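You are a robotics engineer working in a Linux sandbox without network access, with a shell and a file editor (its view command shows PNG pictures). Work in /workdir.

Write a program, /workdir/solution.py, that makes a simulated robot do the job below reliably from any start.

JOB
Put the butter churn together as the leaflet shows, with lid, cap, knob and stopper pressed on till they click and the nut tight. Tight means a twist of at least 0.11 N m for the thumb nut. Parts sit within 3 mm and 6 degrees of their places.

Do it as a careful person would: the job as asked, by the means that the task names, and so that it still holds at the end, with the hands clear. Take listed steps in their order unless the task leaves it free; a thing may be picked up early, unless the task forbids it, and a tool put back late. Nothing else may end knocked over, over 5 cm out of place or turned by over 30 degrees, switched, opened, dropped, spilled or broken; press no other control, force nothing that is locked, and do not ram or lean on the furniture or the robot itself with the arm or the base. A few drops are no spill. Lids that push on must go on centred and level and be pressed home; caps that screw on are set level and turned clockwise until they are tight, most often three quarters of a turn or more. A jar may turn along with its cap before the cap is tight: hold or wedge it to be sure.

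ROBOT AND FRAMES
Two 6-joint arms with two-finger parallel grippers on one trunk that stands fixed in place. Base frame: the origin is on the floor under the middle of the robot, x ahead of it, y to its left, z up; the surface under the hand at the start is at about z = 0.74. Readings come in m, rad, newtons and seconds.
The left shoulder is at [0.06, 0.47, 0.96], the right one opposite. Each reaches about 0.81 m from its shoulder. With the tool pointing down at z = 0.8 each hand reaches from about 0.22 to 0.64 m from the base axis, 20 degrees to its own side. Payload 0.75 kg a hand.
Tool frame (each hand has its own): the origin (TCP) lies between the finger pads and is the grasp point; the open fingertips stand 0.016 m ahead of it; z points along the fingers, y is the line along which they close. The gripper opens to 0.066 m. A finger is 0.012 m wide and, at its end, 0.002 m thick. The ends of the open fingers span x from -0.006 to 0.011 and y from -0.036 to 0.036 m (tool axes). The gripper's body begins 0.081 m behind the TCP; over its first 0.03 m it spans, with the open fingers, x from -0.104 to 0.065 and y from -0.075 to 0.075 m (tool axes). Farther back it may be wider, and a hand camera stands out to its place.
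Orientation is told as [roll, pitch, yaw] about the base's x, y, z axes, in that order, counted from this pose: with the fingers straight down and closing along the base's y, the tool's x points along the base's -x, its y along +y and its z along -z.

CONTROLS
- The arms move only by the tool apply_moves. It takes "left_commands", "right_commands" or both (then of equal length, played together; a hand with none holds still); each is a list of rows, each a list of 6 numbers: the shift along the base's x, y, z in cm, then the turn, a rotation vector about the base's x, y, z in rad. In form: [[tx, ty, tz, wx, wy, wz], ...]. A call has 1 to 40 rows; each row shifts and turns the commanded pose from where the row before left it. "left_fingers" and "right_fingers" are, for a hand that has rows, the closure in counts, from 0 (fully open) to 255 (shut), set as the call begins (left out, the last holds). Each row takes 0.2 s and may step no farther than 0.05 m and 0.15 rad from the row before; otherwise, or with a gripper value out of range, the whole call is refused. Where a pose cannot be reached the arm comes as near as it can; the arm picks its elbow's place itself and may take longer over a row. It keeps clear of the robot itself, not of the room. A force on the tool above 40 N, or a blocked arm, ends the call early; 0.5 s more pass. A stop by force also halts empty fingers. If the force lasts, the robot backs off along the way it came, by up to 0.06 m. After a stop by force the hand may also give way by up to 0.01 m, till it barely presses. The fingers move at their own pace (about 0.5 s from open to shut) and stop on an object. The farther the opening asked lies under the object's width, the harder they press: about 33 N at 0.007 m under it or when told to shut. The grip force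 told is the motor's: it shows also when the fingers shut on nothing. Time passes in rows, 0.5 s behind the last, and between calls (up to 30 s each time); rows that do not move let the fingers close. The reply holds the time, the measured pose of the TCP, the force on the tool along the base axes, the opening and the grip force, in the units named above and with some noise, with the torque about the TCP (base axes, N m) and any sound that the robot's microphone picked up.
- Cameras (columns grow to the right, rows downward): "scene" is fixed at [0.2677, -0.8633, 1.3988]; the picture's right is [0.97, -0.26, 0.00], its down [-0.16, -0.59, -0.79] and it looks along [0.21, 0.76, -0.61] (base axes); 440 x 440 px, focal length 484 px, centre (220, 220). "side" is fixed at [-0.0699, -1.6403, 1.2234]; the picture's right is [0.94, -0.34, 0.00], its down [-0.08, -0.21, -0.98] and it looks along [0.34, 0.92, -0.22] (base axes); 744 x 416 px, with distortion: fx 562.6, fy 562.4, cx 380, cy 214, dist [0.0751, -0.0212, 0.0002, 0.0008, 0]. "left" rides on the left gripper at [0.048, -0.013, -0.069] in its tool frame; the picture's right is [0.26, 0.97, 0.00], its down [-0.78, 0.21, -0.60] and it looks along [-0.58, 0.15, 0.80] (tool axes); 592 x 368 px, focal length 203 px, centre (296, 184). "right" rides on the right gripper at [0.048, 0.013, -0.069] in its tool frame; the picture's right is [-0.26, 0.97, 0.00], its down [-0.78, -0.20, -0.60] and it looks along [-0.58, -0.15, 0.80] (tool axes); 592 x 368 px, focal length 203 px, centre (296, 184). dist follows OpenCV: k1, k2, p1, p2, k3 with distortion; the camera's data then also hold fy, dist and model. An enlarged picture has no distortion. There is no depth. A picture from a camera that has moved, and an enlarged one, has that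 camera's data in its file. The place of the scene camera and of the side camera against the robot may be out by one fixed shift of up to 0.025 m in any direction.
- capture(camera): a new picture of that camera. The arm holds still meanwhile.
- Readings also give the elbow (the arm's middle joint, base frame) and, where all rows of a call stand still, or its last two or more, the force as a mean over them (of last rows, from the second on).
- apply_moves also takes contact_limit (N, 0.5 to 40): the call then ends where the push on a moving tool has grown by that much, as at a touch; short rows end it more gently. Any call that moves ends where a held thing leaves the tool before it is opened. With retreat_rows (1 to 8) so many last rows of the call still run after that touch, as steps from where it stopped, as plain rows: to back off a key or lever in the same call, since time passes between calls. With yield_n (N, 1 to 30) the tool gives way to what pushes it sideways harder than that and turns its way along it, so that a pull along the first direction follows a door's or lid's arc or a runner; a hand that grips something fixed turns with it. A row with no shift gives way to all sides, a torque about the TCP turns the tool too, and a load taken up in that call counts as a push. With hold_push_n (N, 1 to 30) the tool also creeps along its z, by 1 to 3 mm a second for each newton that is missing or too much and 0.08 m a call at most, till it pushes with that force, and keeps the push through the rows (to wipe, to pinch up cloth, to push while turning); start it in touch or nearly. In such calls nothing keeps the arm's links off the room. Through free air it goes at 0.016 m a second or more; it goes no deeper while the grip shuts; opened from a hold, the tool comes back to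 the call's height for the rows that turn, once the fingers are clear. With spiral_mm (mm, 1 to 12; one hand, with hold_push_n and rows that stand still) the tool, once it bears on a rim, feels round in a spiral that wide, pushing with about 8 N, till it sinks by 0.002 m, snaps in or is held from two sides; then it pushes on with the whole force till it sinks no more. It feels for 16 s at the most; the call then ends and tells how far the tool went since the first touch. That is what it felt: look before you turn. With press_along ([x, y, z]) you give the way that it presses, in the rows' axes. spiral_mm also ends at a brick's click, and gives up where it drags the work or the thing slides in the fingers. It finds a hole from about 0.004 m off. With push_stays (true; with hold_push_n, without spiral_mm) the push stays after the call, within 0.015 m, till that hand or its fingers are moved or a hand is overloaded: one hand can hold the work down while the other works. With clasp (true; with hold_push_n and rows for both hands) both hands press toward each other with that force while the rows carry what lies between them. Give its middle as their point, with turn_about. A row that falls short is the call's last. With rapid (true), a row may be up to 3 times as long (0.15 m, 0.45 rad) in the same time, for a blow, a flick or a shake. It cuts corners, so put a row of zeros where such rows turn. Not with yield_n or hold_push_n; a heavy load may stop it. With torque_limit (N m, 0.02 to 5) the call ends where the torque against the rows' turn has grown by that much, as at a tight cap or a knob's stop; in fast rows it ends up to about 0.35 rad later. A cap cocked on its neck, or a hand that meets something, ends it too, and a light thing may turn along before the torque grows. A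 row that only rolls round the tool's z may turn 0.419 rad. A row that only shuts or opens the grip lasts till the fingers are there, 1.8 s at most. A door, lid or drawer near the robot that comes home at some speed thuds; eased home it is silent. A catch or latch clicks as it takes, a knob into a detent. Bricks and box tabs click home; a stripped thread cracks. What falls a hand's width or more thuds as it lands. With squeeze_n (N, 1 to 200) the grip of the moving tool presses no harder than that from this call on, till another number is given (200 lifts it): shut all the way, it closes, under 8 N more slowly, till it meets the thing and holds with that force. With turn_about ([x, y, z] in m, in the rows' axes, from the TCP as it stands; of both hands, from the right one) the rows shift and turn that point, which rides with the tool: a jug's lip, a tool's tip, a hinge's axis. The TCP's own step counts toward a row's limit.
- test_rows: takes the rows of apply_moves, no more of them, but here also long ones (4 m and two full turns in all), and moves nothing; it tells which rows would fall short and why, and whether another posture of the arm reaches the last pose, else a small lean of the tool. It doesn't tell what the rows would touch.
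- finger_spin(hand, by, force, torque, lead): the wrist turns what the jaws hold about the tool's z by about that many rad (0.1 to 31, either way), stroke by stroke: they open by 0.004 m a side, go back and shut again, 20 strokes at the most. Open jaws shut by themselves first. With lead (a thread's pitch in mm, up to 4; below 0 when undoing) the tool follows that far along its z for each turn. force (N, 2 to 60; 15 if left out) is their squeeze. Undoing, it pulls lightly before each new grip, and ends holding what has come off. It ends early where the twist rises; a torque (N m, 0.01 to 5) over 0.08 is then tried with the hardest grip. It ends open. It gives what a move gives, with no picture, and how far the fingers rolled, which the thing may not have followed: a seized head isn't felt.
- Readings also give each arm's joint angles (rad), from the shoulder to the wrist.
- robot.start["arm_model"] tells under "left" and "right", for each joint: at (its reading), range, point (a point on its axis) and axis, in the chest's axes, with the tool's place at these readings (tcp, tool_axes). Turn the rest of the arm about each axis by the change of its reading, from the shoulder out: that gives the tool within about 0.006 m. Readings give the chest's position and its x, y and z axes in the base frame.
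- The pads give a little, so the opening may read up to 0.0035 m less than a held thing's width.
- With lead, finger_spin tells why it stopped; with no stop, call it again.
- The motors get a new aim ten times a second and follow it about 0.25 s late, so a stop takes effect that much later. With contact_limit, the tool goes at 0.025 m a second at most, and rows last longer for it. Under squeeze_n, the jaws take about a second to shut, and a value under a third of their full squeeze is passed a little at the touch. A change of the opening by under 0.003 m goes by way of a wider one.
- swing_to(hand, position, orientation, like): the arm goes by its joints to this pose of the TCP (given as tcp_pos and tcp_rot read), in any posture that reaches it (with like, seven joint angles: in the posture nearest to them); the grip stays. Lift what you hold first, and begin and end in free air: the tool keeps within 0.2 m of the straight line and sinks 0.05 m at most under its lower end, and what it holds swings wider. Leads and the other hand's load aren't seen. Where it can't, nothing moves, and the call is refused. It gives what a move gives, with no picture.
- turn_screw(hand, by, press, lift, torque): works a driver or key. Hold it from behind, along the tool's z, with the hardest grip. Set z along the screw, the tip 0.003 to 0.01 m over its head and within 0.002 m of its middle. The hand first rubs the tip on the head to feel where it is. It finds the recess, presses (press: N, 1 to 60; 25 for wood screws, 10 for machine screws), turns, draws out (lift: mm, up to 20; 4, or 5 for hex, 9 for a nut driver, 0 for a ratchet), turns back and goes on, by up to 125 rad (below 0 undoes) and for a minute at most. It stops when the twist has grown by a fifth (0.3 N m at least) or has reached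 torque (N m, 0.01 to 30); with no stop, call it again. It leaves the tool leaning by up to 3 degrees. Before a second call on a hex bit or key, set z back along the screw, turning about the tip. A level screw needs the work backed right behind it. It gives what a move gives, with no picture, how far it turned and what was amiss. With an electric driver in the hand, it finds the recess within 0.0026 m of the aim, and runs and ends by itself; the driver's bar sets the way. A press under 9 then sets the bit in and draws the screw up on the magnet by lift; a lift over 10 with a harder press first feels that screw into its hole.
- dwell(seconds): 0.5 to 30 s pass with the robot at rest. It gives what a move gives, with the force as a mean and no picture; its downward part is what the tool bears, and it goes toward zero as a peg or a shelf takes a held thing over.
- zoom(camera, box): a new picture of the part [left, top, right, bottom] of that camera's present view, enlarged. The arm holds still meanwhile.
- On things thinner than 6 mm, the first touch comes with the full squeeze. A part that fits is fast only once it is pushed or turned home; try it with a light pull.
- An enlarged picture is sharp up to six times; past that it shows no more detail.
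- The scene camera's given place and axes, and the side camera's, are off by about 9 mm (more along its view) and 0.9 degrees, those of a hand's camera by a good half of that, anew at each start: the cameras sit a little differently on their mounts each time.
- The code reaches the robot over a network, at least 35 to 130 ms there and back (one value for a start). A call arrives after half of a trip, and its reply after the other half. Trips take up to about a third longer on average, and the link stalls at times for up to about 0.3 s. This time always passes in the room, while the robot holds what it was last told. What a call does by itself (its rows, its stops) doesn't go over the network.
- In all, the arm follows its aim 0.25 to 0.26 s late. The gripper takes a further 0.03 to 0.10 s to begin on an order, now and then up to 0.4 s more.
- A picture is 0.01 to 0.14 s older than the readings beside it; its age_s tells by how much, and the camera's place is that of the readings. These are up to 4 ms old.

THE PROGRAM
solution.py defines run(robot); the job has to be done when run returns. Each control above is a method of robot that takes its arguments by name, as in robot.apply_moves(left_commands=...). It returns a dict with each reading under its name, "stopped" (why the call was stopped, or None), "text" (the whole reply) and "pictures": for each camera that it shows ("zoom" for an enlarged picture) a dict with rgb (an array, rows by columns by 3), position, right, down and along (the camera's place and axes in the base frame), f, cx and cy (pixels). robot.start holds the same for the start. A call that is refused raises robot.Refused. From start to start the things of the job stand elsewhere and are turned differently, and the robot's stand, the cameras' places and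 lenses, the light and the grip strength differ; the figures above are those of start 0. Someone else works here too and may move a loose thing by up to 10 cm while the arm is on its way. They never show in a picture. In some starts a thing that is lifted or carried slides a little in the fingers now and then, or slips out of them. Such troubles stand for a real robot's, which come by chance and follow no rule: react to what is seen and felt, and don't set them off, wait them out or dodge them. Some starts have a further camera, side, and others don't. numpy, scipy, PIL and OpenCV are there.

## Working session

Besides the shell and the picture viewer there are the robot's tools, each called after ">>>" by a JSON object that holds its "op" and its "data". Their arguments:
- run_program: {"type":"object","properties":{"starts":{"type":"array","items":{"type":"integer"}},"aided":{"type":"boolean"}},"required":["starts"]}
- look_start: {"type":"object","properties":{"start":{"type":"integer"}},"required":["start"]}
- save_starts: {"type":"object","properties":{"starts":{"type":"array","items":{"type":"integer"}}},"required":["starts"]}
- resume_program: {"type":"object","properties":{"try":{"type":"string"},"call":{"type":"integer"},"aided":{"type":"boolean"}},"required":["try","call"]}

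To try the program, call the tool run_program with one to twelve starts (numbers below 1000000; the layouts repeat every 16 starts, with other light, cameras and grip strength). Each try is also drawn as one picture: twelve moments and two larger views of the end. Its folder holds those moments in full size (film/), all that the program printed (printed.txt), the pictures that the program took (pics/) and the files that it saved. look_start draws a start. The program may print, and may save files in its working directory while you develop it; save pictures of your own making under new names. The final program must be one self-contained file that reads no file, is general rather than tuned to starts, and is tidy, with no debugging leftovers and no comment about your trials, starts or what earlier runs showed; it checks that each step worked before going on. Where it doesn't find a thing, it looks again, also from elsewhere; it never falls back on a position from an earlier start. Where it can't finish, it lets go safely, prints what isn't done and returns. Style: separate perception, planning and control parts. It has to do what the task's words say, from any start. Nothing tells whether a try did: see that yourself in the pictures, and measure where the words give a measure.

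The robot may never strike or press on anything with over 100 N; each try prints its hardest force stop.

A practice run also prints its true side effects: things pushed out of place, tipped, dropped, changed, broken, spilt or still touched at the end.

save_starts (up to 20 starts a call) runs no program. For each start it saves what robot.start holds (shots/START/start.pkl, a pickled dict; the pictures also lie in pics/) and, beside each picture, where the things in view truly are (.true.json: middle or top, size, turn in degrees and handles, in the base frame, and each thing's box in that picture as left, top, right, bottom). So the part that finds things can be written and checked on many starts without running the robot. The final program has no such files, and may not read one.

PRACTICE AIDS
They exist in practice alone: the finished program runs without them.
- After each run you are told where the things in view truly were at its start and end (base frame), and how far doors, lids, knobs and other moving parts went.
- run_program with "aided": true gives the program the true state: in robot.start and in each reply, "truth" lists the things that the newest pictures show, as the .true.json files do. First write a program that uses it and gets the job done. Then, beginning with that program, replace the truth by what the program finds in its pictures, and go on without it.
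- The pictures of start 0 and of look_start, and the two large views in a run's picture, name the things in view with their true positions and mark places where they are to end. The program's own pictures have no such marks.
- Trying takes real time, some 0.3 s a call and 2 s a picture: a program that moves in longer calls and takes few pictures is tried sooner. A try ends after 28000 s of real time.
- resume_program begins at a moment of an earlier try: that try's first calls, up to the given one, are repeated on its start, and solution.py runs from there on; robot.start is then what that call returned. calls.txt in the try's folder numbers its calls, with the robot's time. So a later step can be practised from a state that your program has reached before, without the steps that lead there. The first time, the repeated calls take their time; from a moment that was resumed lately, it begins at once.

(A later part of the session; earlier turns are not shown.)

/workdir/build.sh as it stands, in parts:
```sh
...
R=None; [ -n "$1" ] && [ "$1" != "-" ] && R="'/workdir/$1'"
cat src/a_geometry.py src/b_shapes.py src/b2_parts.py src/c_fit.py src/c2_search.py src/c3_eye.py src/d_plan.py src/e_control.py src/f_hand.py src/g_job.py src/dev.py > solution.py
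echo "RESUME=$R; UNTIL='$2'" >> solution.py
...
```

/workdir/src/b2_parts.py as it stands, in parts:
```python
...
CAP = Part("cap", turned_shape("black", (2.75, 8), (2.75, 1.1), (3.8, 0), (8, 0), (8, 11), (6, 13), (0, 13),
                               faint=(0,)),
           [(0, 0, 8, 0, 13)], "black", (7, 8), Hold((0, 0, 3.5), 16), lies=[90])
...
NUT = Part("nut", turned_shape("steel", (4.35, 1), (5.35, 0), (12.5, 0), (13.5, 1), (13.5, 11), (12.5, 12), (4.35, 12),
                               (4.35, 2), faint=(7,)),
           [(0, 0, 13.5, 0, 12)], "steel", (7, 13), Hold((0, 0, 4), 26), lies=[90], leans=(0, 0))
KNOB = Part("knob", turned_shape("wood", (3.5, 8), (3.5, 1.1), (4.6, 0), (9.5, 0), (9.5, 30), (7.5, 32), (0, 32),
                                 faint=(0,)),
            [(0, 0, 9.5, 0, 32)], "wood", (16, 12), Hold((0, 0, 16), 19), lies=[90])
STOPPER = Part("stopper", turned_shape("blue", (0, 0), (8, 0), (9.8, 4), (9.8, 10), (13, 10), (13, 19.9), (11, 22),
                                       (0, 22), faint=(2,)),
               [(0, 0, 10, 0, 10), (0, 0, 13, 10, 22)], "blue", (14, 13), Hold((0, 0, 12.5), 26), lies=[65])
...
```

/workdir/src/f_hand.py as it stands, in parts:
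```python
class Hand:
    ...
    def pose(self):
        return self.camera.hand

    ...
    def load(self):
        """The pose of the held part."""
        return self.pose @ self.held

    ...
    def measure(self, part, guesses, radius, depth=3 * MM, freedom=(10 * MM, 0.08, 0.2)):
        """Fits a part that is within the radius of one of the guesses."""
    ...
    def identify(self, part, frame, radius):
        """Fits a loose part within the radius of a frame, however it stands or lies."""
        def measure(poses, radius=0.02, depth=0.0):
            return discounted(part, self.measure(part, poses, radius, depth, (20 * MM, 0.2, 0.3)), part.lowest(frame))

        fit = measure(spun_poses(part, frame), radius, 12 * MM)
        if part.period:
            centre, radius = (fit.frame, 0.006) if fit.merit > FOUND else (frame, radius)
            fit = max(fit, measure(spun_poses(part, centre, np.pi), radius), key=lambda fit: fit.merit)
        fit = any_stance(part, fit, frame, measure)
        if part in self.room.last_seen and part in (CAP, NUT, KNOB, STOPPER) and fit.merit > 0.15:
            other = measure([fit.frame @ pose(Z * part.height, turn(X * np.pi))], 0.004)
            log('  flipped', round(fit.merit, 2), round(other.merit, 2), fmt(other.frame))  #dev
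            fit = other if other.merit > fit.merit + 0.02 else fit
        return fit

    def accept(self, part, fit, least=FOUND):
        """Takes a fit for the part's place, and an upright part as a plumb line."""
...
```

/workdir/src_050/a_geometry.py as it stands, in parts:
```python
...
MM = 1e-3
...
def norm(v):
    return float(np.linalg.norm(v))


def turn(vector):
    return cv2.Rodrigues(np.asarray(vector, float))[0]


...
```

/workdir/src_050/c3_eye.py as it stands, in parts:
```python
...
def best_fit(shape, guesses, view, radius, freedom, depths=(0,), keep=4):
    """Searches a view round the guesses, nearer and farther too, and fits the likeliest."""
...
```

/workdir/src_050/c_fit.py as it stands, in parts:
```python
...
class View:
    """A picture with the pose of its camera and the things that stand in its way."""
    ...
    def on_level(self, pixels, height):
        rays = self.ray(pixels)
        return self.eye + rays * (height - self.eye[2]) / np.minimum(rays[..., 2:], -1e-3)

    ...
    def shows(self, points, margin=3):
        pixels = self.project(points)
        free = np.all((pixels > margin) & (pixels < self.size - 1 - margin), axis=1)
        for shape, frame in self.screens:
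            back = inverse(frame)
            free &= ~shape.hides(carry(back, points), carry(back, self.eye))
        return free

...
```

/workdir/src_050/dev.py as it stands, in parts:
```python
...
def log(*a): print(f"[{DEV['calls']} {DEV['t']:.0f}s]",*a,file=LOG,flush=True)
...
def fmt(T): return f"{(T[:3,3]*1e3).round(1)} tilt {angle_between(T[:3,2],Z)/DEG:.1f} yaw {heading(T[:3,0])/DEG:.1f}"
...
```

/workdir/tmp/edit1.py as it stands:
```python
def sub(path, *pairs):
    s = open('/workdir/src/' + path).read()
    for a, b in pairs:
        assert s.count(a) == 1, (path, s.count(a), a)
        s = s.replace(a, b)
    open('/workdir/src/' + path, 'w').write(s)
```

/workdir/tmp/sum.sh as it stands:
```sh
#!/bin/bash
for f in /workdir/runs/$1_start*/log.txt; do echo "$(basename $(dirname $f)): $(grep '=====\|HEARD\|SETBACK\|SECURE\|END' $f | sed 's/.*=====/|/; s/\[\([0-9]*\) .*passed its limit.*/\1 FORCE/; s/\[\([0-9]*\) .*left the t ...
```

```bash
cd /workdir; cat tmp/off.py; cat runs/050_start57/pics/183_zoom.json | head -c 600; echo; grep -n 'zoom\|capture' runs/050_start57/calls.txt | sed -n '128,135p;168,182p' | cut -c1-150; sed -n 1,60p src/c_fit.py
```

```text
import sys,glob,pickle,time,types
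sys.path.insert(0,'/workdir')
from solution import *
import solution as S
def loadjob(path):
    S.RESUME=path; S.UNTIL=''
    st=Unpick(open(path,'rb')).load()
    r=types.SimpleNamespace(start=st['start'],Refused=KeyError)
    return DEVJOB(Job(r),r)
if __name__=='__main__':
  for ck,part in (('runs/036_start9/ck_lid.pkl',GEAR),('runs/036_start5/ck_nut.pkl',KNOB)):
    job=loadjob(ck); fr=job.room.places[part]; print(fmt(fr),job.room.back)
    for h in job.hands:
        G=h.grips(part,fr); print(h.name,len(G),h.best_grip(part)[0])
        for c,g in G[:8]:
            way=[fr@g,fr@g@pose(-Z*.025),fr@standoff(part,g,.028)]
            op=h.opening_for(part)
            print('  ',round(c,2),round(angle_between((fr@g)[:3,2],-Z)/DEG),h.joints(fr@g),[round(job.room.clearance(carry(w,finger_points(op)),[part])*1e3) for w in way],[round(job.room.clearance(carry(w,HAND_BODY))*1e3) for w in way],round(carry(way[0],HAND_BODY)[:,2].min(),3),h.can_reach(way[-1]))
{"position": [0.2454, 0.0316, 1.0126], "right": [0.6979, 0.7148, -0.0453], "down": [0.6011, -0.5503, 0.5795], "along": [0.3894, -0.4317, -0.8137], "f": 391.9, "cx": 316.2, "cy": 354.5, "age_s": 0.032}
258:258 401.4 s zoom
259:259 401.8 s zoom
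261:261 404.8 s zoom
263:263 407.4 s zoom
265:265 410.0 s zoom
266:266 410.5 s zoom
272:272 420.6 s zoom
273:273 420.8 s zoom
330:330 488.3 s zoom
332:332 495.2 s zoom
333:333 495.7 s zoom
334:334 496.0 s zoom
335:335 496.8 s zoom
336:336 497.2 s zoom
337:337 497.4 s zoom
338:338 497.5 s zoom
340:340 501.5 s zoom
342:342 505.1 s zoom
344:344 507.6 s zoom
346:346 510.2 s zoom
348:348 512.9 s zoom
352:352 518.3 s zoom
354:354 527.3 s zoom
# =============================================================================
# Perception
# =============================================================================

class View:
    """A picture with the pose of its camera and the things that stand in its way."""

    def __init__(self, picture, camera=None, screens=()):
        self.rgb = picture["rgb"]
        self.f, self.centre = picture["f"], np.array([picture["cx"], picture["cy"]]) - 0.5
        self.camera = camera_pose(picture) if camera is None else camera
        self.screens = list(screens)
        self.size = np.array(self.rgb.shape[1::-1])
        self.tones = np.log(self.rgb.astype(np.float32) + 20)
        self.blurs = {}

    @property
    def eye(self):
        return self.camera[:3, 3]

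    def blurred(self, sigma):
        if sigma not in self.blurs:
            self.blurs[sigma] = cv2.GaussianBlur(self.tones, (0, 0), sigma)
        return self.blurs[sigma]

    def project(self, points):
        local = (np.asarray(points) - self.eye) @ self.camera[:3, :3]
        return self.centre + self.f * local[..., :2] / np.maximum(local[..., 2:], 1e-3)

    def ray(self, pixels):
        flat = (np.asarray(pixels, float) - self.centre) / self.f
        return unit(np.concatenate([flat, np.ones_like(flat[..., :1])], axis=-1) @ self.camera[:3, :3].T)

    def on_level(self, pixels, height):
        rays = self.ray(pixels)
        return self.eye + rays * (height - self.eye[2]) / np.minimum(rays[..., 2:], -1e-3)

    def scale(self, point):
        """Pixels per metre at a point."""
        return self.f / np.maximum((point - self.eye) @ self.camera[:3, 2], 0.02)

    def shows(self, points, margin=3):
        pixels = self.project(points)
        free = np.all((pixels > margin) & (pixels < self.size - 1 - margin), axis=1)
        for shape, frame in self.screens:
            back = inverse(frame)
            free &= ~shape.hides(carry(back, points), carry(back, self.eye))
        return free

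    def edges(self, shape, frame):
        """A shape's edge points in its own frame, their pixels and their normals in the picture."""
        points, tangents = shape.outline(carry(inverse(frame), self.eye))
        placed = carry(frame, points)
        pixels = self.project(placed)
        along = self.project(placed + tangents @ frame[:3, :3].T * 1e-4) - pixels
        keep = self.shows(placed) & (np.hypot(*along.T) > 0.15e-4 * self.scale(frame[:3, 3]))
        return points[keep], pixels[keep], unit(along[keep])[:, ::-1] * [1, -1]

    def steps(self, pixels, normals, pace, reach=9, most=4):
        """Offsets and strengths of the strongest colour steps across each edge point."""
```

```bash
cd /workdir; cat > tmp/flip.py <<'E'
from off import *
import json,os,re
from PIL import Image
def pics(d):
    out=[]
    for f in sorted(glob.glob(d+'/pics/*_zoom.png')):
        out.append((int(os.path.basename(f).split('_')[0]),f))
    return sorted(out)
def test(f,xy,z):
    j=json.load(open(f[:-4]+'.json')); j['rgb']=np.array(Image.open(f).convert('RGB'))
    v=View(j); p=np.r_[xy,z]
    if not v.shows(p[None]+Z*.006,60)[0]: return
    g=pose(v.on_level(v.size/2,z+.006)-Z*.006)
    if norm(g[:2,3]-xy)>.02: return
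    a=best_fit(NUT.shape,[g],v,.006,(20*MM,.2,.3),(-.006,0,.006))
    b=best_fit(NUT.shape,[a.frame@pose(Z*NUT.height,turn(X*np.pi))],v,.004,(20*MM,.2,.3))
    print(os.path.basename(f),f'dist {norm(v.eye-p)*1e3:.0f} up {a.score:.2f} n{a.count} flipped {b.score:.2f} n{b.count}')
for d,xy,z,rng in (('runs/050_start57',(.216,.152),.74,(215,260)),('runs/050_start57',(.3,-.247),.74,(160,200)),('runs/050_start61',(.255,.04),.877,(150,200)),('runs/050_start49',(.213,.036),.74,(170,260))):
    print(d,xy)
    for n,f in pics('/workdir/'+d):
        if n>140: test(f,np.array(xy),z)
E
cd tmp; python3 flip.py
```

```text
runs/050_start57 (0.216, 0.152)
548_zoom.png dist 376 up 0.15 n188 flipped 0.19 n225
551_zoom.png dist 158 up 0.64 n188 flipped 0.68 n224
552_zoom.png dist 158 up 0.63 n188 flipped 0.70 n224
553_zoom.png dist 158 up 0.67 n188 flipped 0.70 n224
555_zoom.png dist 121 up 0.47 n184 flipped 0.64 n224
556_zoom.png dist 121 up 0.69 n188 flipped 0.74 n224
558_zoom.png dist 118 up 0.62 n187 flipped 0.72 n223
560_zoom.png dist 122 up 0.64 n186 flipped 0.72 n223
562_zoom.png dist 111 up 0.67 n188 flipped 0.73 n223
564_zoom.png dist 108 up 0.52 n182 flipped 0.72 n223
567_zoom.png dist 105 up 0.53 n180 flipped 0.69 n223
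569_zoom.png dist 104 up 0.51 n180 flipped 0.70 n223
runs/050_start57 (0.3, -0.247)
320_zoom.png dist 166 up 0.19 n187 flipped 0.20 n225
321_zoom.png dist 166 up 0.15 n184 flipped 0.13 n219
322_zoom.png dist 166 up 0.21 n186 flipped 0.21 n223
324_zoom.png dist 119 up 0.16 n185 flipped 0.15 n219
325_zoom.png dist 119 up 0.15 n188 flipped 0.16 n218
327_zoom.png dist 104 up 0.24 n181 flipped 0.22 n218
328_zoom.png dist 104 up 0.25 n185 flipped 0.25 n223
330_zoom.png dist 102 up 0.24 n175 flipped 0.24 n209
331_zoom.png dist 102 up 0.26 n172 flipped 0.22 n206
335_zoom.png dist 125 up 0.24 n188 flipped 0.24 n222
336_zoom.png dist 125 up 0.24 n188 flipped 0.23 n221
443_zoom.png dist 117 up 0.49 n181 flipped 0.46 n213
455_zoom.png dist 169 up 0.76 n185 flipped 0.63 n221
456_zoom.png dist 169 up 0.73 n186 flipped 0.56 n221
457_zoom.png dist 169 up 0.74 n185 flipped 0.63 n221
459_zoom.png dist 120 up 0.68 n187 flipped 0.49 n223
460_zoom.png dist 120 up 0.72 n187 flipped 0.54 n223
462_zoom.png dist 105 up 0.66 n187 flipped 0.50 n223
464_zoom.png dist 104 up 0.65 n187 flipped 0.48 n223
468_zoom.png dist 126 up 0.29 n189 flipped 0.37 n218
runs/050_start61 (0.255, 0.04)
444_zoom.png dist 247 up 0.67 n190 flipped 0.69 n226
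445_zoom.png dist 247 up 0.64 n190 flipped 0.68 n226
446_zoom.png dist 247 up 0.67 n190 flipped 0.69 n226
448_zoom.png dist 247 up 0.66 n190 flipped 0.69 n226
451_zoom.png dist 169 up 0.62 n187 flipped 0.61 n223
452_zoom.png dist 169 up 0.66 n187 flipped 0.68 n223
453_zoom.png dist 169 up 0.58 n187 flipped 0.60 n223
455_zoom.png dist 123 up 0.60 n188 flipped 0.62 n225
456_zoom.png dist 122 up 0.64 n188 flipped 0.69 n224
458_zoom.png dist 108 up 0.61 n188 flipped 0.67 n224
460_zoom.png dist 107 up 0.61 n188 flipped 0.64 n224
529_zoom.png dist 153 up 0.23 n189 flipped 0.21 n222
531_zoom.png dist 152 up 0.22 n190 flipped 0.23 n224
540_zoom.png dist 159 up 0.25 n189 flipped 0.23 n223
542_zoom.png dist 154 up 0.26 n188 flipped 0.22 n224
544_zoom.png dist 154 up 0.23 n188 flipped 0.24 n215
546_zoom.png dist 151 up 0.22 n189 flipped 0.19 n225
555_zoom.png dist 155 up 0.22 n189 flipped 0.18 n226
557_zoom.png dist 153 up 0.22 n189 flipped 0.20 n225
566_zoom.png dist 159 up 0.24 n188 flipped 0.34 n223
568_zoom.png dist 153 up 0.24 n190 flipped 0.25 n218
570_zoom.png dist 153 up 0.23 n188 flipped 0.25 n224
572_zoom.png dist 151 up 0.23 n190 flipped 0.22 n226
580_zoom.png dist 158 up 0.27 n183 flipped 0.34 n225
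582_zoom.png dist 152 up 0.23 n187 flipped 0.25 n223
584_zoom.png dist 151 up 0.22 n190 flipped 0.20 n224
593_zoom.png dist 155 up 0.23 n188 flipped 0.25 n223
595_zoom.png dist 152 up 0.24 n187 flipped 0.25 n217
597_zoom.png dist 151 up 0.22 n190 flipped 0.20 n226
606_zoom.png dist 158 up 0.22 n189 flipped 0.20 n225
608_zoom.png dist 151 up 0.29 n189 flipped 0.21 n224
617_zoom.png dist 157 up 0.26 n187 flipped 0.23 n221
619_zoom.png dist 152 up 0.26 n187 flipped 0.25 n222
621_zoom.png dist 151 up 0.23 n188 flipped 0.25 n222
623_zoom.png dist 151 up 0.23 n189 flipped 0.22 n225
631_zoom.png dist 156 up 0.26 n187 flipped 0.26 n220
633_zoom.png dist 151 up 0.26 n189 flipped 0.28 n225
635_zoom.png dist 151 up 0.20 n190 flipped 0.19 n225
644_zoom.png dist 158 up 0.26 n189 flipped 0.22 n224
646_zoom.png dist 152 up 0.23 n190 flipped 0.20 n225
648_zoom.png dist 150 up 0.25 n190 flipped 0.20 n225
650_zoom.png dist 149 up 0.24 n189 flipped 0.20 n224
652_zoom.png dist 150 up 0.24 n188 flipped 0.27 n221
661_zoom.png dist 160 up 0.26 n187 flipped 0.28 n220
663_zoom.png dist 153 up 0.25 n189 flipped 0.25 n223
665_zoom.png dist 151 up 0.24 n188 flipped 0.19 n220
673_zoom.png dist 159 up 0.25 n186 flipped 0.34 n221
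675_zoom.png dist 151 up 0.26 n186 flipped 0.32 n224
677_zoom.png dist 151 up 0.24 n190 flipped 0.21 n225
679_zoom.png dist 149 up 0.23 n190 flipped 0.20 n225
724_zoom.png dist 158 up 0.24 n188 flipped 0.24 n222
726_zoom.png dist 150 up 0.22 n188 flipped 0.19 n225
runs/050_start49 (0.213, 0.036)
166_zoom.png dist 307 up 0.05 n190 flipped 0.07 n226
403_zoom.png dist 309 up 0.16 n191 flipped 0.16 n227
477_zoom.png dist 308 up 0.16 n188 flipped 0.13 n221
```

```bash
cd /workdir/tmp; cat > e62.py <<'E'
from edit1 import sub
sub('f_hand.py',
('''        if part in self.room.last_seen and part in (CAP, NUT, KNOB, STOPPER) and fit.merit > 0.15:
            other = measure([fit.frame @ pose(Z * part.height, turn(X * np.pi))], 0.004)
            log('  flipped', round(fit.merit, 2), round(other.merit, 2), fmt(other.frame))  #dev
            fit = other if other.merit > fit.merit + 0.02 else fit
        return fit
''','''        if part in self.room.last_seen and part in (CAP, NUT, KNOB, STOPPER) and fit.merit > 0.15:
            other = measure([fit.frame @ pose(Z * part.height, turn(X * np.pi))], 0.004)
            log('  flipped', round(fit.merit, 2), round(other.merit, 2), fmt(other.frame))  #dev
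            top_fits_either_way = part is NUT and fit.frame[2, 2] > 0.7
            fit = other if other.merit > fit.merit + (-0.05 if top_fits_either_way else 0.02) else fit
        return fit
'''))
E
python3 e62.py; cd ..; ./build.sh; rm -rf src_051; cp -r src src_051
```

```text
(no output)
```

>>> {"op": "run_program", "data": {"starts": [49,53,54,57,61,19,64,66,68,71,74,75], "aided": true}}

```text
start 49: the program ran to its end; ended at 1016 s after 561 calls; force stops 0; side effects: none; picture: runs/051_start49/film.png
truly, at the start (base frame, m): churn jar middle [0.62, -0.094, 0.805], turned -51.0 degrees; churn paddle middle [0.465, -0.034, 0.814], turned 102.0 degrees; small gear middle [0.471, -0.328, 0.753], turned 141.0 degrees; crank wheel middle [0.661, -0.487, 0.771], turned -104.0 degrees; churn lid middle [0.44, 0.326, 0.777], turned 58.0 degrees; shaft cap middle [0.607, -0.575, 0.754], turned 28.0 degrees; thumb nut middle [0.42, -0.29, 0.751], turned -47.0 degrees; crank knob middle [0.657, -0.208, 0.756], turned 104.0 degrees; filler stopper middle [0.642, -0.347, 0.759], turned 122.0 degrees; parts board middle [0.537, 0.21, 0.753], turned -92.0 degrees; parts board middle [0.555, -0.455, 0.744], turned -93.0 degrees
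truly, at the end (base frame, m): churn jar middle [0.262, -0.014, 0.805], turned -15.0 degrees; churn paddle middle [0.262, -0.014, 0.822], turned 124.0 degrees; small gear middle [0.262, -0.014, 0.883], turned 124.0 degrees; crank wheel middle [0.236, -0.026, 0.901], turned -34.0 degrees; churn lid middle [0.262, -0.014, 0.891], turned -175.0 degrees; shaft cap middle [0.262, -0.014, 0.895], turned 108.0 degrees; thumb nut middle [0.224, -0.018, 0.915], turned 1.0 degrees; crank knob middle [0.266, -0.046, 0.923], turned -50.0 degrees; filler stopper middle [0.295, -0.011, 0.889], turned 157.0 degrees; parts board middle [0.555, -0.455, 0.744], turned -93.0 degrees
the churn is put together

start 53: the program ran to its end; ended at 1238 s after 699 calls; force stops 0; side effects: none; picture: runs/051_start53/film.png
truly, at the start (base frame, m): churn jar middle [0.4, -0.065, 0.805], turned 91.0 degrees; churn paddle middle [0.506, 0.089, 0.814], turned 30.0 degrees; small gear middle [0.643, -0.385, 0.753], turned 85.0 degrees; crank wheel middle [0.435, -0.434, 0.771], turned -58.0 degrees; churn lid middle [0.516, 0.374, 0.777], turned -101.0 degrees; shaft cap middle [0.441, -0.338, 0.754], turned 63.0 degrees; thumb nut middle [0.643, -0.492, 0.754], turned -78.0 degrees; crank knob middle [0.6, -0.002, 0.756], turned 149.0 degrees; filler stopper middle [0.696, -0.327, 0.759], turned -175.0 degrees; parts board middle [0.567, 0.295, 0.753], turned -90.0 degrees
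truly, at the end (base frame, m): churn jar middle [0.269, -0.001, 0.805], turned 116.0 degrees; churn paddle middle [0.269, -0.001, 0.822], turned 18.0 degrees; small gear middle [0.269, -0.001, 0.883], turned -162.0 degrees; crank wheel middle [0.243, -0.014, 0.901], turned -40.0 degrees; churn lid middle [0.269, -0.001, 0.891], turned -174.0 degrees; shaft cap middle [0.269, -0.001, 0.895], turned 98.0 degrees; thumb nut middle [0.231, -0.004, 0.915], turned 67.0 degrees; crank knob middle [0.27, -0.037, 0.923], turned -44.0 degrees; filler stopper middle [0.303, 0.003, 0.889], turned 13.0 degrees; parts board middle [0.56, -0.371, 0.744], turned -86.0 degrees; parts board middle [0.567, 0.295, 0.753], turned -90.0 degrees
the churn is put together

start 54: the program ran to its end; ended at 1054 s after 595 calls; force stops 0; side effects: none; picture: runs/051_start54/film.png
truly, at the start (base frame, m): churn jar middle [0.572, -0.01, 0.805], turned -92.0 degrees; churn paddle middle [0.587, 0.163, 0.822], turned -116.0 degrees; small gear middle [0.462, 0.017, 0.745], turned 86.0 degrees; crank wheel middle [0.537, -0.386, 0.771], turned -161.0 degrees; churn lid middle [0.512, 0.284, 0.777], turned 75.0 degrees; shaft cap middle [0.368, -0.457, 0.746], turned -175.0 degrees; thumb nut middle [0.541, -0.165, 0.754], turned 0.0 degrees; crank knob middle [0.504, -0.128, 0.756], turned 160.0 degrees; filler stopper middle [0.622, -0.417, 0.759], turned -58.0 degrees; parts board middle [0.56, 0.298, 0.753], turned -90.0 degrees; parts board middle [0.572, -0.287, 0.744], turned -90.0 degrees
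truly, at the end (base frame, m): churn jar middle [0.269, -0.009, 0.805], turned -64.0 degrees; churn paddle middle [0.269, -0.009, 0.822], turned -139.0 degrees; small gear middle [0.269, -0.009, 0.883], turned 131.0 degrees; crank wheel middle [0.243, -0.022, 0.901], turned -39.0 degrees; churn lid middle [0.269, -0.009, 0.891], turned -175.0 degrees; shaft cap middle [0.269, -0.009, 0.895], turned -124.0 degrees; thumb nut middle [0.231, -0.012, 0.915], turned 147.0 degrees; crank knob middle [0.271, -0.044, 0.923], turned 168.0 degrees; filler stopper middle [0.303, -0.006, 0.889], turned -50.0 degrees; parts board middle [0.56, 0.298, 0.753], turned -90.0 degrees; parts board middle [0.572, -0.287, 0.744], turned -90.0 degrees; checked cloth middle [0.387, -0.795, 0.754]
the churn is put together

start 57: the program ran to its end; ended at 1018 s after 580 calls; force stops 0; side effects: none; picture: runs/051_start57/film.png
truly, at the start (base frame, m): churn jar middle [0.491, 0.114, 0.805], turned -38.0 degrees; churn paddle middle [0.59, 0.279, 0.822], turned -155.0 degrees; small gear middle [0.679, 0.17, 0.745], turned 120.0 degrees; crank wheel middle [0.612, -0.336, 0.771], turned -129.0 degrees; churn lid middle [0.604, 0.442, 0.777], turned -37.0 degrees; shaft cap middle [0.399, -0.016, 0.746], turned -150.0 degrees; thumb nut middle [0.609, -0.211, 0.754], turned -110.0 degrees; crank knob middle [0.527, -0.217, 0.764], turned -120.0 degrees; filler stopper middle [0.41, -0.309, 0.759], turned -4.0 degrees; parts board middle [0.551, -0.234, 0.744], turned -92.0 degrees; red tape gun middle [0.441, 0.977, 0.769], turned 10.0 degrees
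truly, at the end (base frame, m): churn jar middle [0.265, -0.005, 0.805], turned -59.0 degrees; churn paddle middle [0.265, -0.004, 0.822], turned 170.0 degrees; small gear middle [0.265, -0.004, 0.883], turned -10.0 degrees; crank wheel middle [0.238, -0.018, 0.901], turned -46.0 degrees; churn lid middle [0.265, -0.005, 0.891], turned -177.0 degrees; shaft cap middle [0.265, -0.004, 0.895], turned -141.0 degrees; thumb nut middle [0.227, -0.007, 0.915], turned 3.0 degrees; crank knob middle [0.262, -0.043, 0.923], turned -91.0 degrees; filler stopper middle [0.299, -0.003, 0.889], turned 13.0 degrees; parts board middle [0.539, 0.406, 0.753], turned -99.0 degrees; checked cloth middle [0.387, -0.745, 0.754]
the churn is put together

start 61: the program ran to its end; ended at 1080 s after 642 calls; force stops 0; side effects: none; picture: runs/051_start61/film.png
truly, at the start (base frame, m): churn jar middle [0.517, 0.014, 0.805], turned -95.0 degrees; churn paddle middle [0.618, 0.369, 0.822], turned 123.0 degrees; small gear middle [0.439, -0.256, 0.753], turned 36.0 degrees; crank wheel middle [0.452, -0.473, 0.771], turned -33.0 degrees; churn lid middle [0.475, 0.239, 0.777], turned 83.0 degrees; shaft cap middle [0.529, -0.081, 0.746], turned -43.0 degrees; thumb nut middle [0.58, -0.419, 0.754], turned -176.0 degrees; crank knob middle [0.423, -0.119, 0.756], turned 2.0 degrees; filler stopper middle [0.687, -0.209, 0.759], turned 23.0 degrees; parts board middle [0.572, -0.337, 0.744], turned -90.0 degrees; parts board middle [0.555, 0.296, 0.753], turned -86.0 degrees
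truly, at the end (base frame, m): churn jar middle [0.251, -0.02, 0.805], turned -136.0 degrees; churn paddle middle [0.252, -0.02, 0.822], turned 69.0 degrees; small gear middle [0.251, -0.02, 0.883], turned -21.0 degrees; crank wheel middle [0.222, -0.028, 0.901], turned -57.0 degrees; churn lid middle [0.251, -0.02, 0.891], turned 172.0 degrees; shaft cap middle [0.252, -0.02, 0.895], turned 127.0 degrees; thumb nut middle [0.214, -0.015, 0.915], turned -43.0 degrees; crank knob middle [0.241, -0.058, 0.923], turned 22.0 degrees; filler stopper middle [0.285, -0.025, 0.889], turned -162.0 degrees; parts board middle [0.572, -0.337, 0.744], turned -90.0 degrees; parts board middle [0.555, 0.296, 0.753], turned -86.0 degrees
the churn is put together

start 19: the program ran to its end; ended at 1106 s after 643 calls; force stops 0; side effects: none; picture: runs/051_start19/film.png
truly, at the start (base frame, m): churn jar middle [0.397, 0.076, 0.805], turned 124.0 degrees; churn paddle middle [0.642, 0.29, 0.822], turned 9.0 degrees; small gear middle [0.562, -0.292, 0.753], turned 34.0 degrees; crank wheel middle [0.711, -0.267, 0.771], turned -158.0 degrees; churn lid middle [0.463, 0.386, 0.777], turned -175.0 degrees; shaft cap middle [0.642, -0.16, 0.754], turned -116.0 degrees; thumb nut middle [0.565, -0.146, 0.754], turned -143.0 degrees; crank knob middle [0.641, 0.087, 0.756], turned 166.0 degrees; filler stopper middle [0.586, -0.361, 0.759], turned 24.0 degrees; parts board middle [0.561, -0.229, 0.744], turned -93.0 degrees; parts board middle [0.539, 0.412, 0.753], turned -81.0 degrees
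truly, at the end (base frame, m): churn jar middle [0.269, -0.001, 0.805], turned 114.0 degrees; churn paddle middle [0.268, -0.001, 0.822], turned -33.0 degrees; small gear middle [0.268, -0.002, 0.883], turned 148.0 degrees; crank wheel middle [0.238, 0.01, 0.902], turned 61.0 degrees; churn lid middle [0.269, -0.002, 0.892], turned -177.0 degrees; shaft cap middle [0.268, -0.001, 0.895], turned 68.0 degrees; thumb nut middle [0.231, -0.004, 0.916], turned -82.0 degrees; crank knob middle [0.256, 0.041, 0.924], turned -31.0 degrees; filler stopper middle [0.303, 0.0, 0.89], turned 58.0 degrees; parts board middle [0.539, 0.412, 0.753], turned -81.0 degrees; checked cloth middle [0.387, -0.745, 0.754]
the churn is put together

start 64: the program ran to its end; ended at 954 s after 551 calls; force stops 0; side effects: none; picture: runs/051_start64/film.png
truly, at the start (base frame, m): churn jar middle [0.438, -0.024, 0.805], turned 177.0 degrees; churn paddle middle [0.423, 0.212, 0.822], turned 142.0 degrees; small gear middle [0.576, -0.279, 0.753], turned -115.0 degrees; crank wheel middle [0.628, -0.395, 0.771], turned 19.0 degrees; churn lid middle [0.442, 0.406, 0.777], turned -101.0 degrees; shaft cap middle [0.461, -0.371, 0.754], turned 146.0 degrees; thumb nut middle [0.622, -0.189, 0.754], turned 154.0 degrees; crank knob middle [0.658, -0.096, 0.756], turned -125.0 degrees; filler stopper middle [0.559, -0.525, 0.751], turned -61.0 degrees; parts board middle [0.572, -0.337, 0.744], turned -90.0 degrees; parts board middle [0.535, 0.319, 0.753], turned -84.0 degrees
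truly, at the end (base frame, m): churn jar middle [0.27, -0.004, 0.805], turned -166.0 degrees; churn paddle middle [0.27, -0.004, 0.822], turned 109.0 degrees; small gear middle [0.27, -0.005, 0.883], turned -71.0 degrees; crank wheel middle [0.243, -0.018, 0.902], turned -44.0 degrees; churn lid middle [0.27, -0.004, 0.892], turned -176.0 degrees; shaft cap middle [0.27, -0.005, 0.895], turned -164.0 degrees; thumb nut middle [0.232, -0.007, 0.916], turned 102.0 degrees; crank knob middle [0.269, -0.043, 0.924], turned 100.0 degrees; filler stopper middle [0.304, -0.002, 0.89], turned -12.0 degrees; parts board middle [0.535, 0.319, 0.753], turned -84.0 degrees; parts board middle [0.572, -0.337, 0.744], turned -90.0 degrees
the churn is put together

start 66: the program ran to its end; ended at 959 s after 545 calls; force stops 0; side effects: none; picture: runs/051_start66/film.png
truly, at the start (base frame, m): churn jar middle [0.478, -0.152, 0.805], turned 96.0 degrees; churn paddle middle [0.625, -0.029, 0.814], turned 91.0 degrees; small gear middle [0.569, -0.163, 0.745], turned 171.0 degrees; crank wheel middle [0.631, -0.504, 0.771], turned -131.0 degrees; churn lid middle [0.492, 0.31, 0.777], turned 45.0 degrees; shaft cap middle [0.527, -0.529, 0.754], turned 119.0 degrees; thumb nut middle [0.484, -0.46, 0.754], turned -9.0 degrees; crank knob middle [0.788, -0.417, 0.756], turned -24.0 degrees; filler stopper middle [0.42, -0.397, 0.759], turned -57.0 degrees; parts board middle [0.557, -0.481, 0.744], turned -84.0 degrees; parts board middle [0.534, 0.222, 0.753], turned -106.0 degrees
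truly, at the end (base frame, m): churn jar middle [0.259, -0.007, 0.805], turned 134.0 degrees; churn paddle middle [0.259, -0.007, 0.822], turned -160.0 degrees; small gear middle [0.259, -0.008, 0.883], turned -160.0 degrees; crank wheel middle [0.229, -0.023, 0.902], turned -60.0 degrees; churn lid middle [0.259, -0.007, 0.892], turned -176.0 degrees; shaft cap middle [0.259, -0.007, 0.895], turned -177.0 degrees; thumb nut middle [0.222, -0.01, 0.916], turned 130.0 degrees; crank knob middle [0.247, -0.054, 0.924], turned -158.0 degrees; filler stopper middle [0.293, -0.005, 0.89], turned -37.0 degrees; parts board middle [0.557, -0.481, 0.744], turned -84.0 degrees
the churn is put together

start 68: the program ran to its end; ended at 1056 s after 599 calls; force stops 0; side effects: none; picture: runs/051_start68/film.png
truly, at the start (base frame, m): churn jar middle [0.438, -0.094, 0.805], turned 179.0 degrees; churn paddle middle [0.615, 0.005, 0.814], turned 43.0 degrees; small gear middle [0.587, -0.335, 0.753], turned -98.0 degrees; crank wheel middle [0.742, -0.347, 0.763], turned -171.0 degrees; churn lid middle [0.48, 0.356, 0.777], turned -36.0 degrees; shaft cap middle [0.566, -0.117, 0.746], turned -109.0 degrees; thumb nut middle [0.409, -0.221, 0.754], turned 61.0 degrees; crank knob middle [0.622, -0.123, 0.756], turned -123.0 degrees; filler stopper middle [0.452, -0.373, 0.759], turned -175.0 degrees; parts board middle [0.539, -0.356, 0.744], turned -98.0 degrees
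truly, at the end (base frame, m): churn jar middle [0.273, -0.01, 0.805], turned -159.0 degrees; churn paddle middle [0.273, -0.01, 0.822], turned 138.0 degrees; small gear middle [0.273, -0.01, 0.883], turned -132.0 degrees; crank wheel middle [0.247, -0.024, 0.901], turned -43.0 degrees; churn lid middle [0.273, -0.01, 0.891], turned -175.0 degrees; shaft cap middle [0.273, -0.01, 0.895], turned 91.0 degrees; thumb nut middle [0.236, -0.014, 0.915], turned -158.0 degrees; crank knob middle [0.273, -0.048, 0.923], turned 74.0 degrees; filler stopper middle [0.307, -0.007, 0.889], turned -154.0 degrees; parts board middle [0.539, -0.356, 0.744], turned -98.0 degrees; parts board middle [0.556, 0.277, 0.753], turned -94.0 degrees
the churn is put together

start 71: the program ran to its end; ended at 1065 s after 573 calls; force stops 0; side effects: none; picture: runs/051_start71/film.png
truly, at the start (base frame, m): churn jar middle [0.607, 0.099, 0.805], turned 126.0 degrees; churn paddle middle [0.53, 0.265, 0.822], turned -121.0 degrees; small gear middle [0.545, -0.136, 0.753], turned 2.0 degrees; crank wheel middle [0.646, -0.333, 0.771], turned 23.0 degrees; churn lid middle [0.653, 0.424, 0.777], turned -90.0 degrees; shaft cap middle [0.385, -0.019, 0.746], turned 31.0 degrees; thumb nut middle [0.532, -0.304, 0.754], turned 154.0 degrees; crank knob middle [0.435, -0.094, 0.764], turned -74.0 degrees; filler stopper middle [0.572, -0.385, 0.752], turned -3.0 degrees; parts board middle [0.536, -0.225, 0.744], turned -78.0 degrees
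truly, at the end (base frame, m): churn jar middle [0.273, 0.007, 0.805], turned 85.0 degrees; churn paddle middle [0.273, 0.007, 0.822], turned -163.0 degrees; small gear middle [0.273, 0.007, 0.883], turned 17.0 degrees; crank wheel middle [0.246, -0.006, 0.901], turned -43.0 degrees; churn lid middle [0.273, 0.007, 0.891], turned -176.0 degrees; shaft cap middle [0.273, 0.007, 0.895], turned 37.0 degrees; thumb nut middle [0.235, 0.004, 0.915], turned -80.0 degrees; crank knob middle [0.272, -0.031, 0.923], turned -44.0 degrees; filler stopper middle [0.307, 0.009, 0.889], turned -44.0 degrees; checked cloth middle [0.387, -0.745, 0.754]; parts board middle [0.572, 0.373, 0.753], turned -90.0 degrees
the churn is put together

start 74: the program ran to its end; ended at 1043 s after 564 calls; force stops 0; side effects: none; picture: runs/051_start74/film.png
truly, at the start (base frame, m): churn jar middle [0.5, 0.012, 0.805], turned -163.0 degrees; churn paddle middle [0.663, -0.073, 0.814], turned 122.0 degrees; small gear middle [0.611, -0.353, 0.753], turned -53.0 degrees; crank wheel middle [0.451, -0.476, 0.771], turned 164.0 degrees; churn lid middle [0.496, 0.22, 0.777], turned 105.0 degrees; shaft cap middle [0.732, -0.41, 0.754], turned -107.0 degrees; thumb nut middle [0.578, -0.217, 0.754], turned 12.0 degrees; crank knob middle [0.518, -0.222, 0.764], turned 87.0 degrees; filler stopper middle [0.552, -0.408, 0.759], turned 166.0 degrees; parts board middle [0.612, 0.317, 0.753], turned -89.0 degrees
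truly, at the end (base frame, m): churn jar middle [0.268, -0.008, 0.805], turned 178.0 degrees; churn paddle middle [0.268, -0.008, 0.822], turned -99.0 degrees; small gear middle [0.268, -0.008, 0.883], turned -9.0 degrees; crank wheel middle [0.241, -0.022, 0.901], turned -46.0 degrees; churn lid middle [0.268, -0.008, 0.891], turned -176.0 degrees; shaft cap middle [0.268, -0.008, 0.895], turned 106.0 degrees; thumb nut middle [0.23, -0.011, 0.915], turned 137.0 degrees; crank knob middle [0.266, -0.048, 0.923], turned 132.0 degrees; filler stopper middle [0.302, -0.006, 0.889], turned -160.0 degrees; parts board middle [0.609, -0.362, 0.744], turned -94.0 degrees
the churn is put together

start 75: the program ran to its end; ended at 1054 s after 573 calls; force stops 0; side effects: none; picture: runs/051_start75/film.png
truly, at the start (base frame, m): churn jar middle [0.397, -0.079, 0.805], turned -15.0 degrees; churn paddle middle [0.447, 0.072, 0.814], turned -37.0 degrees; small gear middle [0.639, -0.443, 0.753], turned -93.0 degrees; crank wheel middle [0.539, -0.476, 0.771], turned 8.0 degrees; churn lid middle [0.415, 0.362, 0.777], turned 139.0 degrees; shaft cap middle [0.567, -0.303, 0.754], turned -68.0 degrees; thumb nut middle [0.426, -0.357, 0.754], turned 32.0 degrees; crank knob middle [0.561, 0.085, 0.756], turned 167.0 degrees; filler stopper middle [0.733, -0.383, 0.752], turned -144.0 degrees; parts board middle [0.572, -0.337, 0.744], turned -90.0 degrees; parts board middle [0.537, 0.3, 0.753], turned -91.0 degrees
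truly, at the end (base frame, m): churn jar middle [0.265, -0.004, 0.805], turned 6.0 degrees; churn paddle middle [0.265, -0.004, 0.822], turned -55.0 degrees; small gear middle [0.266, -0.004, 0.883], turned -55.0 degrees; crank wheel middle [0.238, 0.004, 0.901], turned 43.0 degrees; churn lid middle [0.265, -0.004, 0.891], turned -176.0 degrees; shaft cap middle [0.265, -0.004, 0.895], turned -32.0 degrees; thumb nut middle [0.227, -0.006, 0.915], turned -150.0 degrees; crank knob middle [0.264, 0.029, 0.923], turned -75.0 degrees; filler stopper middle [0.299, -0.001, 0.889], turned 97.0 degrees; parts board middle [0.537, 0.3, 0.753], turned -91.0 degrees; parts board middle [0.571, -0.337, 0.744], turned -90.0 degrees
the churn is put together
```

```bash
cd /workdir; tmp/sum.sh 051; grep -h 'tighten' runs/051*/log.txt | cut -c1-140; grep -h 'first height' runs/051*/log.txt | cut -c1-140
```

```text
051_start19: | jar | paddle | lid 149 snap | gear | cap 278 snap | wheel | nut | knob 597 snap | stopper 636 snap END cpu 91 
051_start49: | jar 64 ! the jar is not where it was | paddle | lid 174 snap | gear | cap 254 snap | wheel | nut | knob 516 snap | stopper 554 snap END cpu 78 
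051_start53: | jar | paddle | lid 150 ! the lid does not go into the jar 172 ! the left hand does not come to its place 246 snap | gear | cap 358 snap | wheel | nut | knob 626 snap | stopper 692 snap END cpu 94 
051_start54: | jar 65 ! the gear is in the way | paddle | lid 220 snap | gear 231 ! the gear is not where it was | cap 326 snap | wheel | nut | knob 553 snap | stopper 588 snap END cpu 98 
051_start57: | jar | paddle | lid 202 snap | gear | cap 302 snap | wheel | nut | knob 539 snap | stopper 573 snap END cpu 88 
051_start61: | jar | paddle | lid 163 snap | gear | cap 290 snap | wheel | nut 439 LOST None 443 ! stopped in row 2 (left hand): the held thing left the tool; the commanded pose is now the measured one | knob 563 snap | stopper 626 snap, pop 636 snap END cpu 90 
051_start64: | jar | paddle | lid 148 snap | gear | cap 236 snap | wheel | nut | knob 502 snap | stopper 545 snap END cpu 75 
051_start66: | jar | paddle | lid 153 snap | gear | cap 243 snap | wheel | nut | knob 498 snap | stopper 538 snap END cpu 79 
051_start68: | jar | paddle | lid 138 ! the jar is not where it was 174 snap | gear | cap 295 snap | wheel | nut | knob 557 snap | stopper 592 snap END cpu 82 
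051_start71: | jar | paddle | lid 201 snap | gear | cap 281 snap | wheel | nut | knob 512 snap | stopper 566 snap END cpu 87 
051_start74: | jar | paddle | lid 170 snap | gear | cap 286 snap | wheel | nut | knob 515 snap | stopper 557 snap END cpu 82 
051_start75: | jar | paddle | lid 165 snap | gear | cap 242 snap | wheel | nut | knob 480 snap | stopper 566 snap END cpu 89 
[516 899s]   tighten [0.2  0.18 0.21 0.26 0.26] 0.0248
[453 832s]   tighten [0.22 0.22 0.2  0.29 0.37] 0.0248
[555 987s]   tighten [0.18 0.22 0.23 0.2  0.29 0.26] 0.0251
[505 912s]   tighten [0.15 0.2  0.16 0.25 0.26] 0.0248
[503 888s]   tighten [0.14 0.25 0.21 0.31] 0.025
[520 891s]   tighten [0.2  0.23 0.21 0.21 0.25 0.3 ] 0.0251
[437 769s]   tighten [0.21 0.23 0.24 0.25 0.31] 0.025
[424 762s]   tighten [0.24 0.3  0.4  0.39] 0.0252
[487 875s]   tighten [0.2  0.25 0.28 0.27] 0.0246
[476 890s]   tighten [0.24 0.21 0.23 0.33] 0.0248
[471 889s]   tighten [0.21 0.25 0.25 0.28] 0.0249
[412 771s]   tighten [0.17 0.21 0.23 0.28] 0.0247
[417 617s]   first height [ 0.64  0.1  -6.94]
[367 570s]   first height [-0.54  2.54 -4.83]
[469 729s]   first height [ 3.33  2.28 -0.36]
[423 657s]   first height [ 1.64  2.11 -4.91]
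[418 626s]   first height [-0.64  1.44 -7.76]
[382 548s]   first height [ 2.63  1.44 -2.42]
[351 512s]   first height [ 0.27  2.69 -4.46]
[331 502s]   first height [ 0.07  0.89 -7.23]
[406 621s]   first height [-0.25  3.83 -3.82]
[379 612s]   first height [-0.26  0.61 -6.24]
[378 614s]   first height [ 0.59  2.98 -4.61]
[325 514s]   first height [ 0.25  3.05 -3.83]
```

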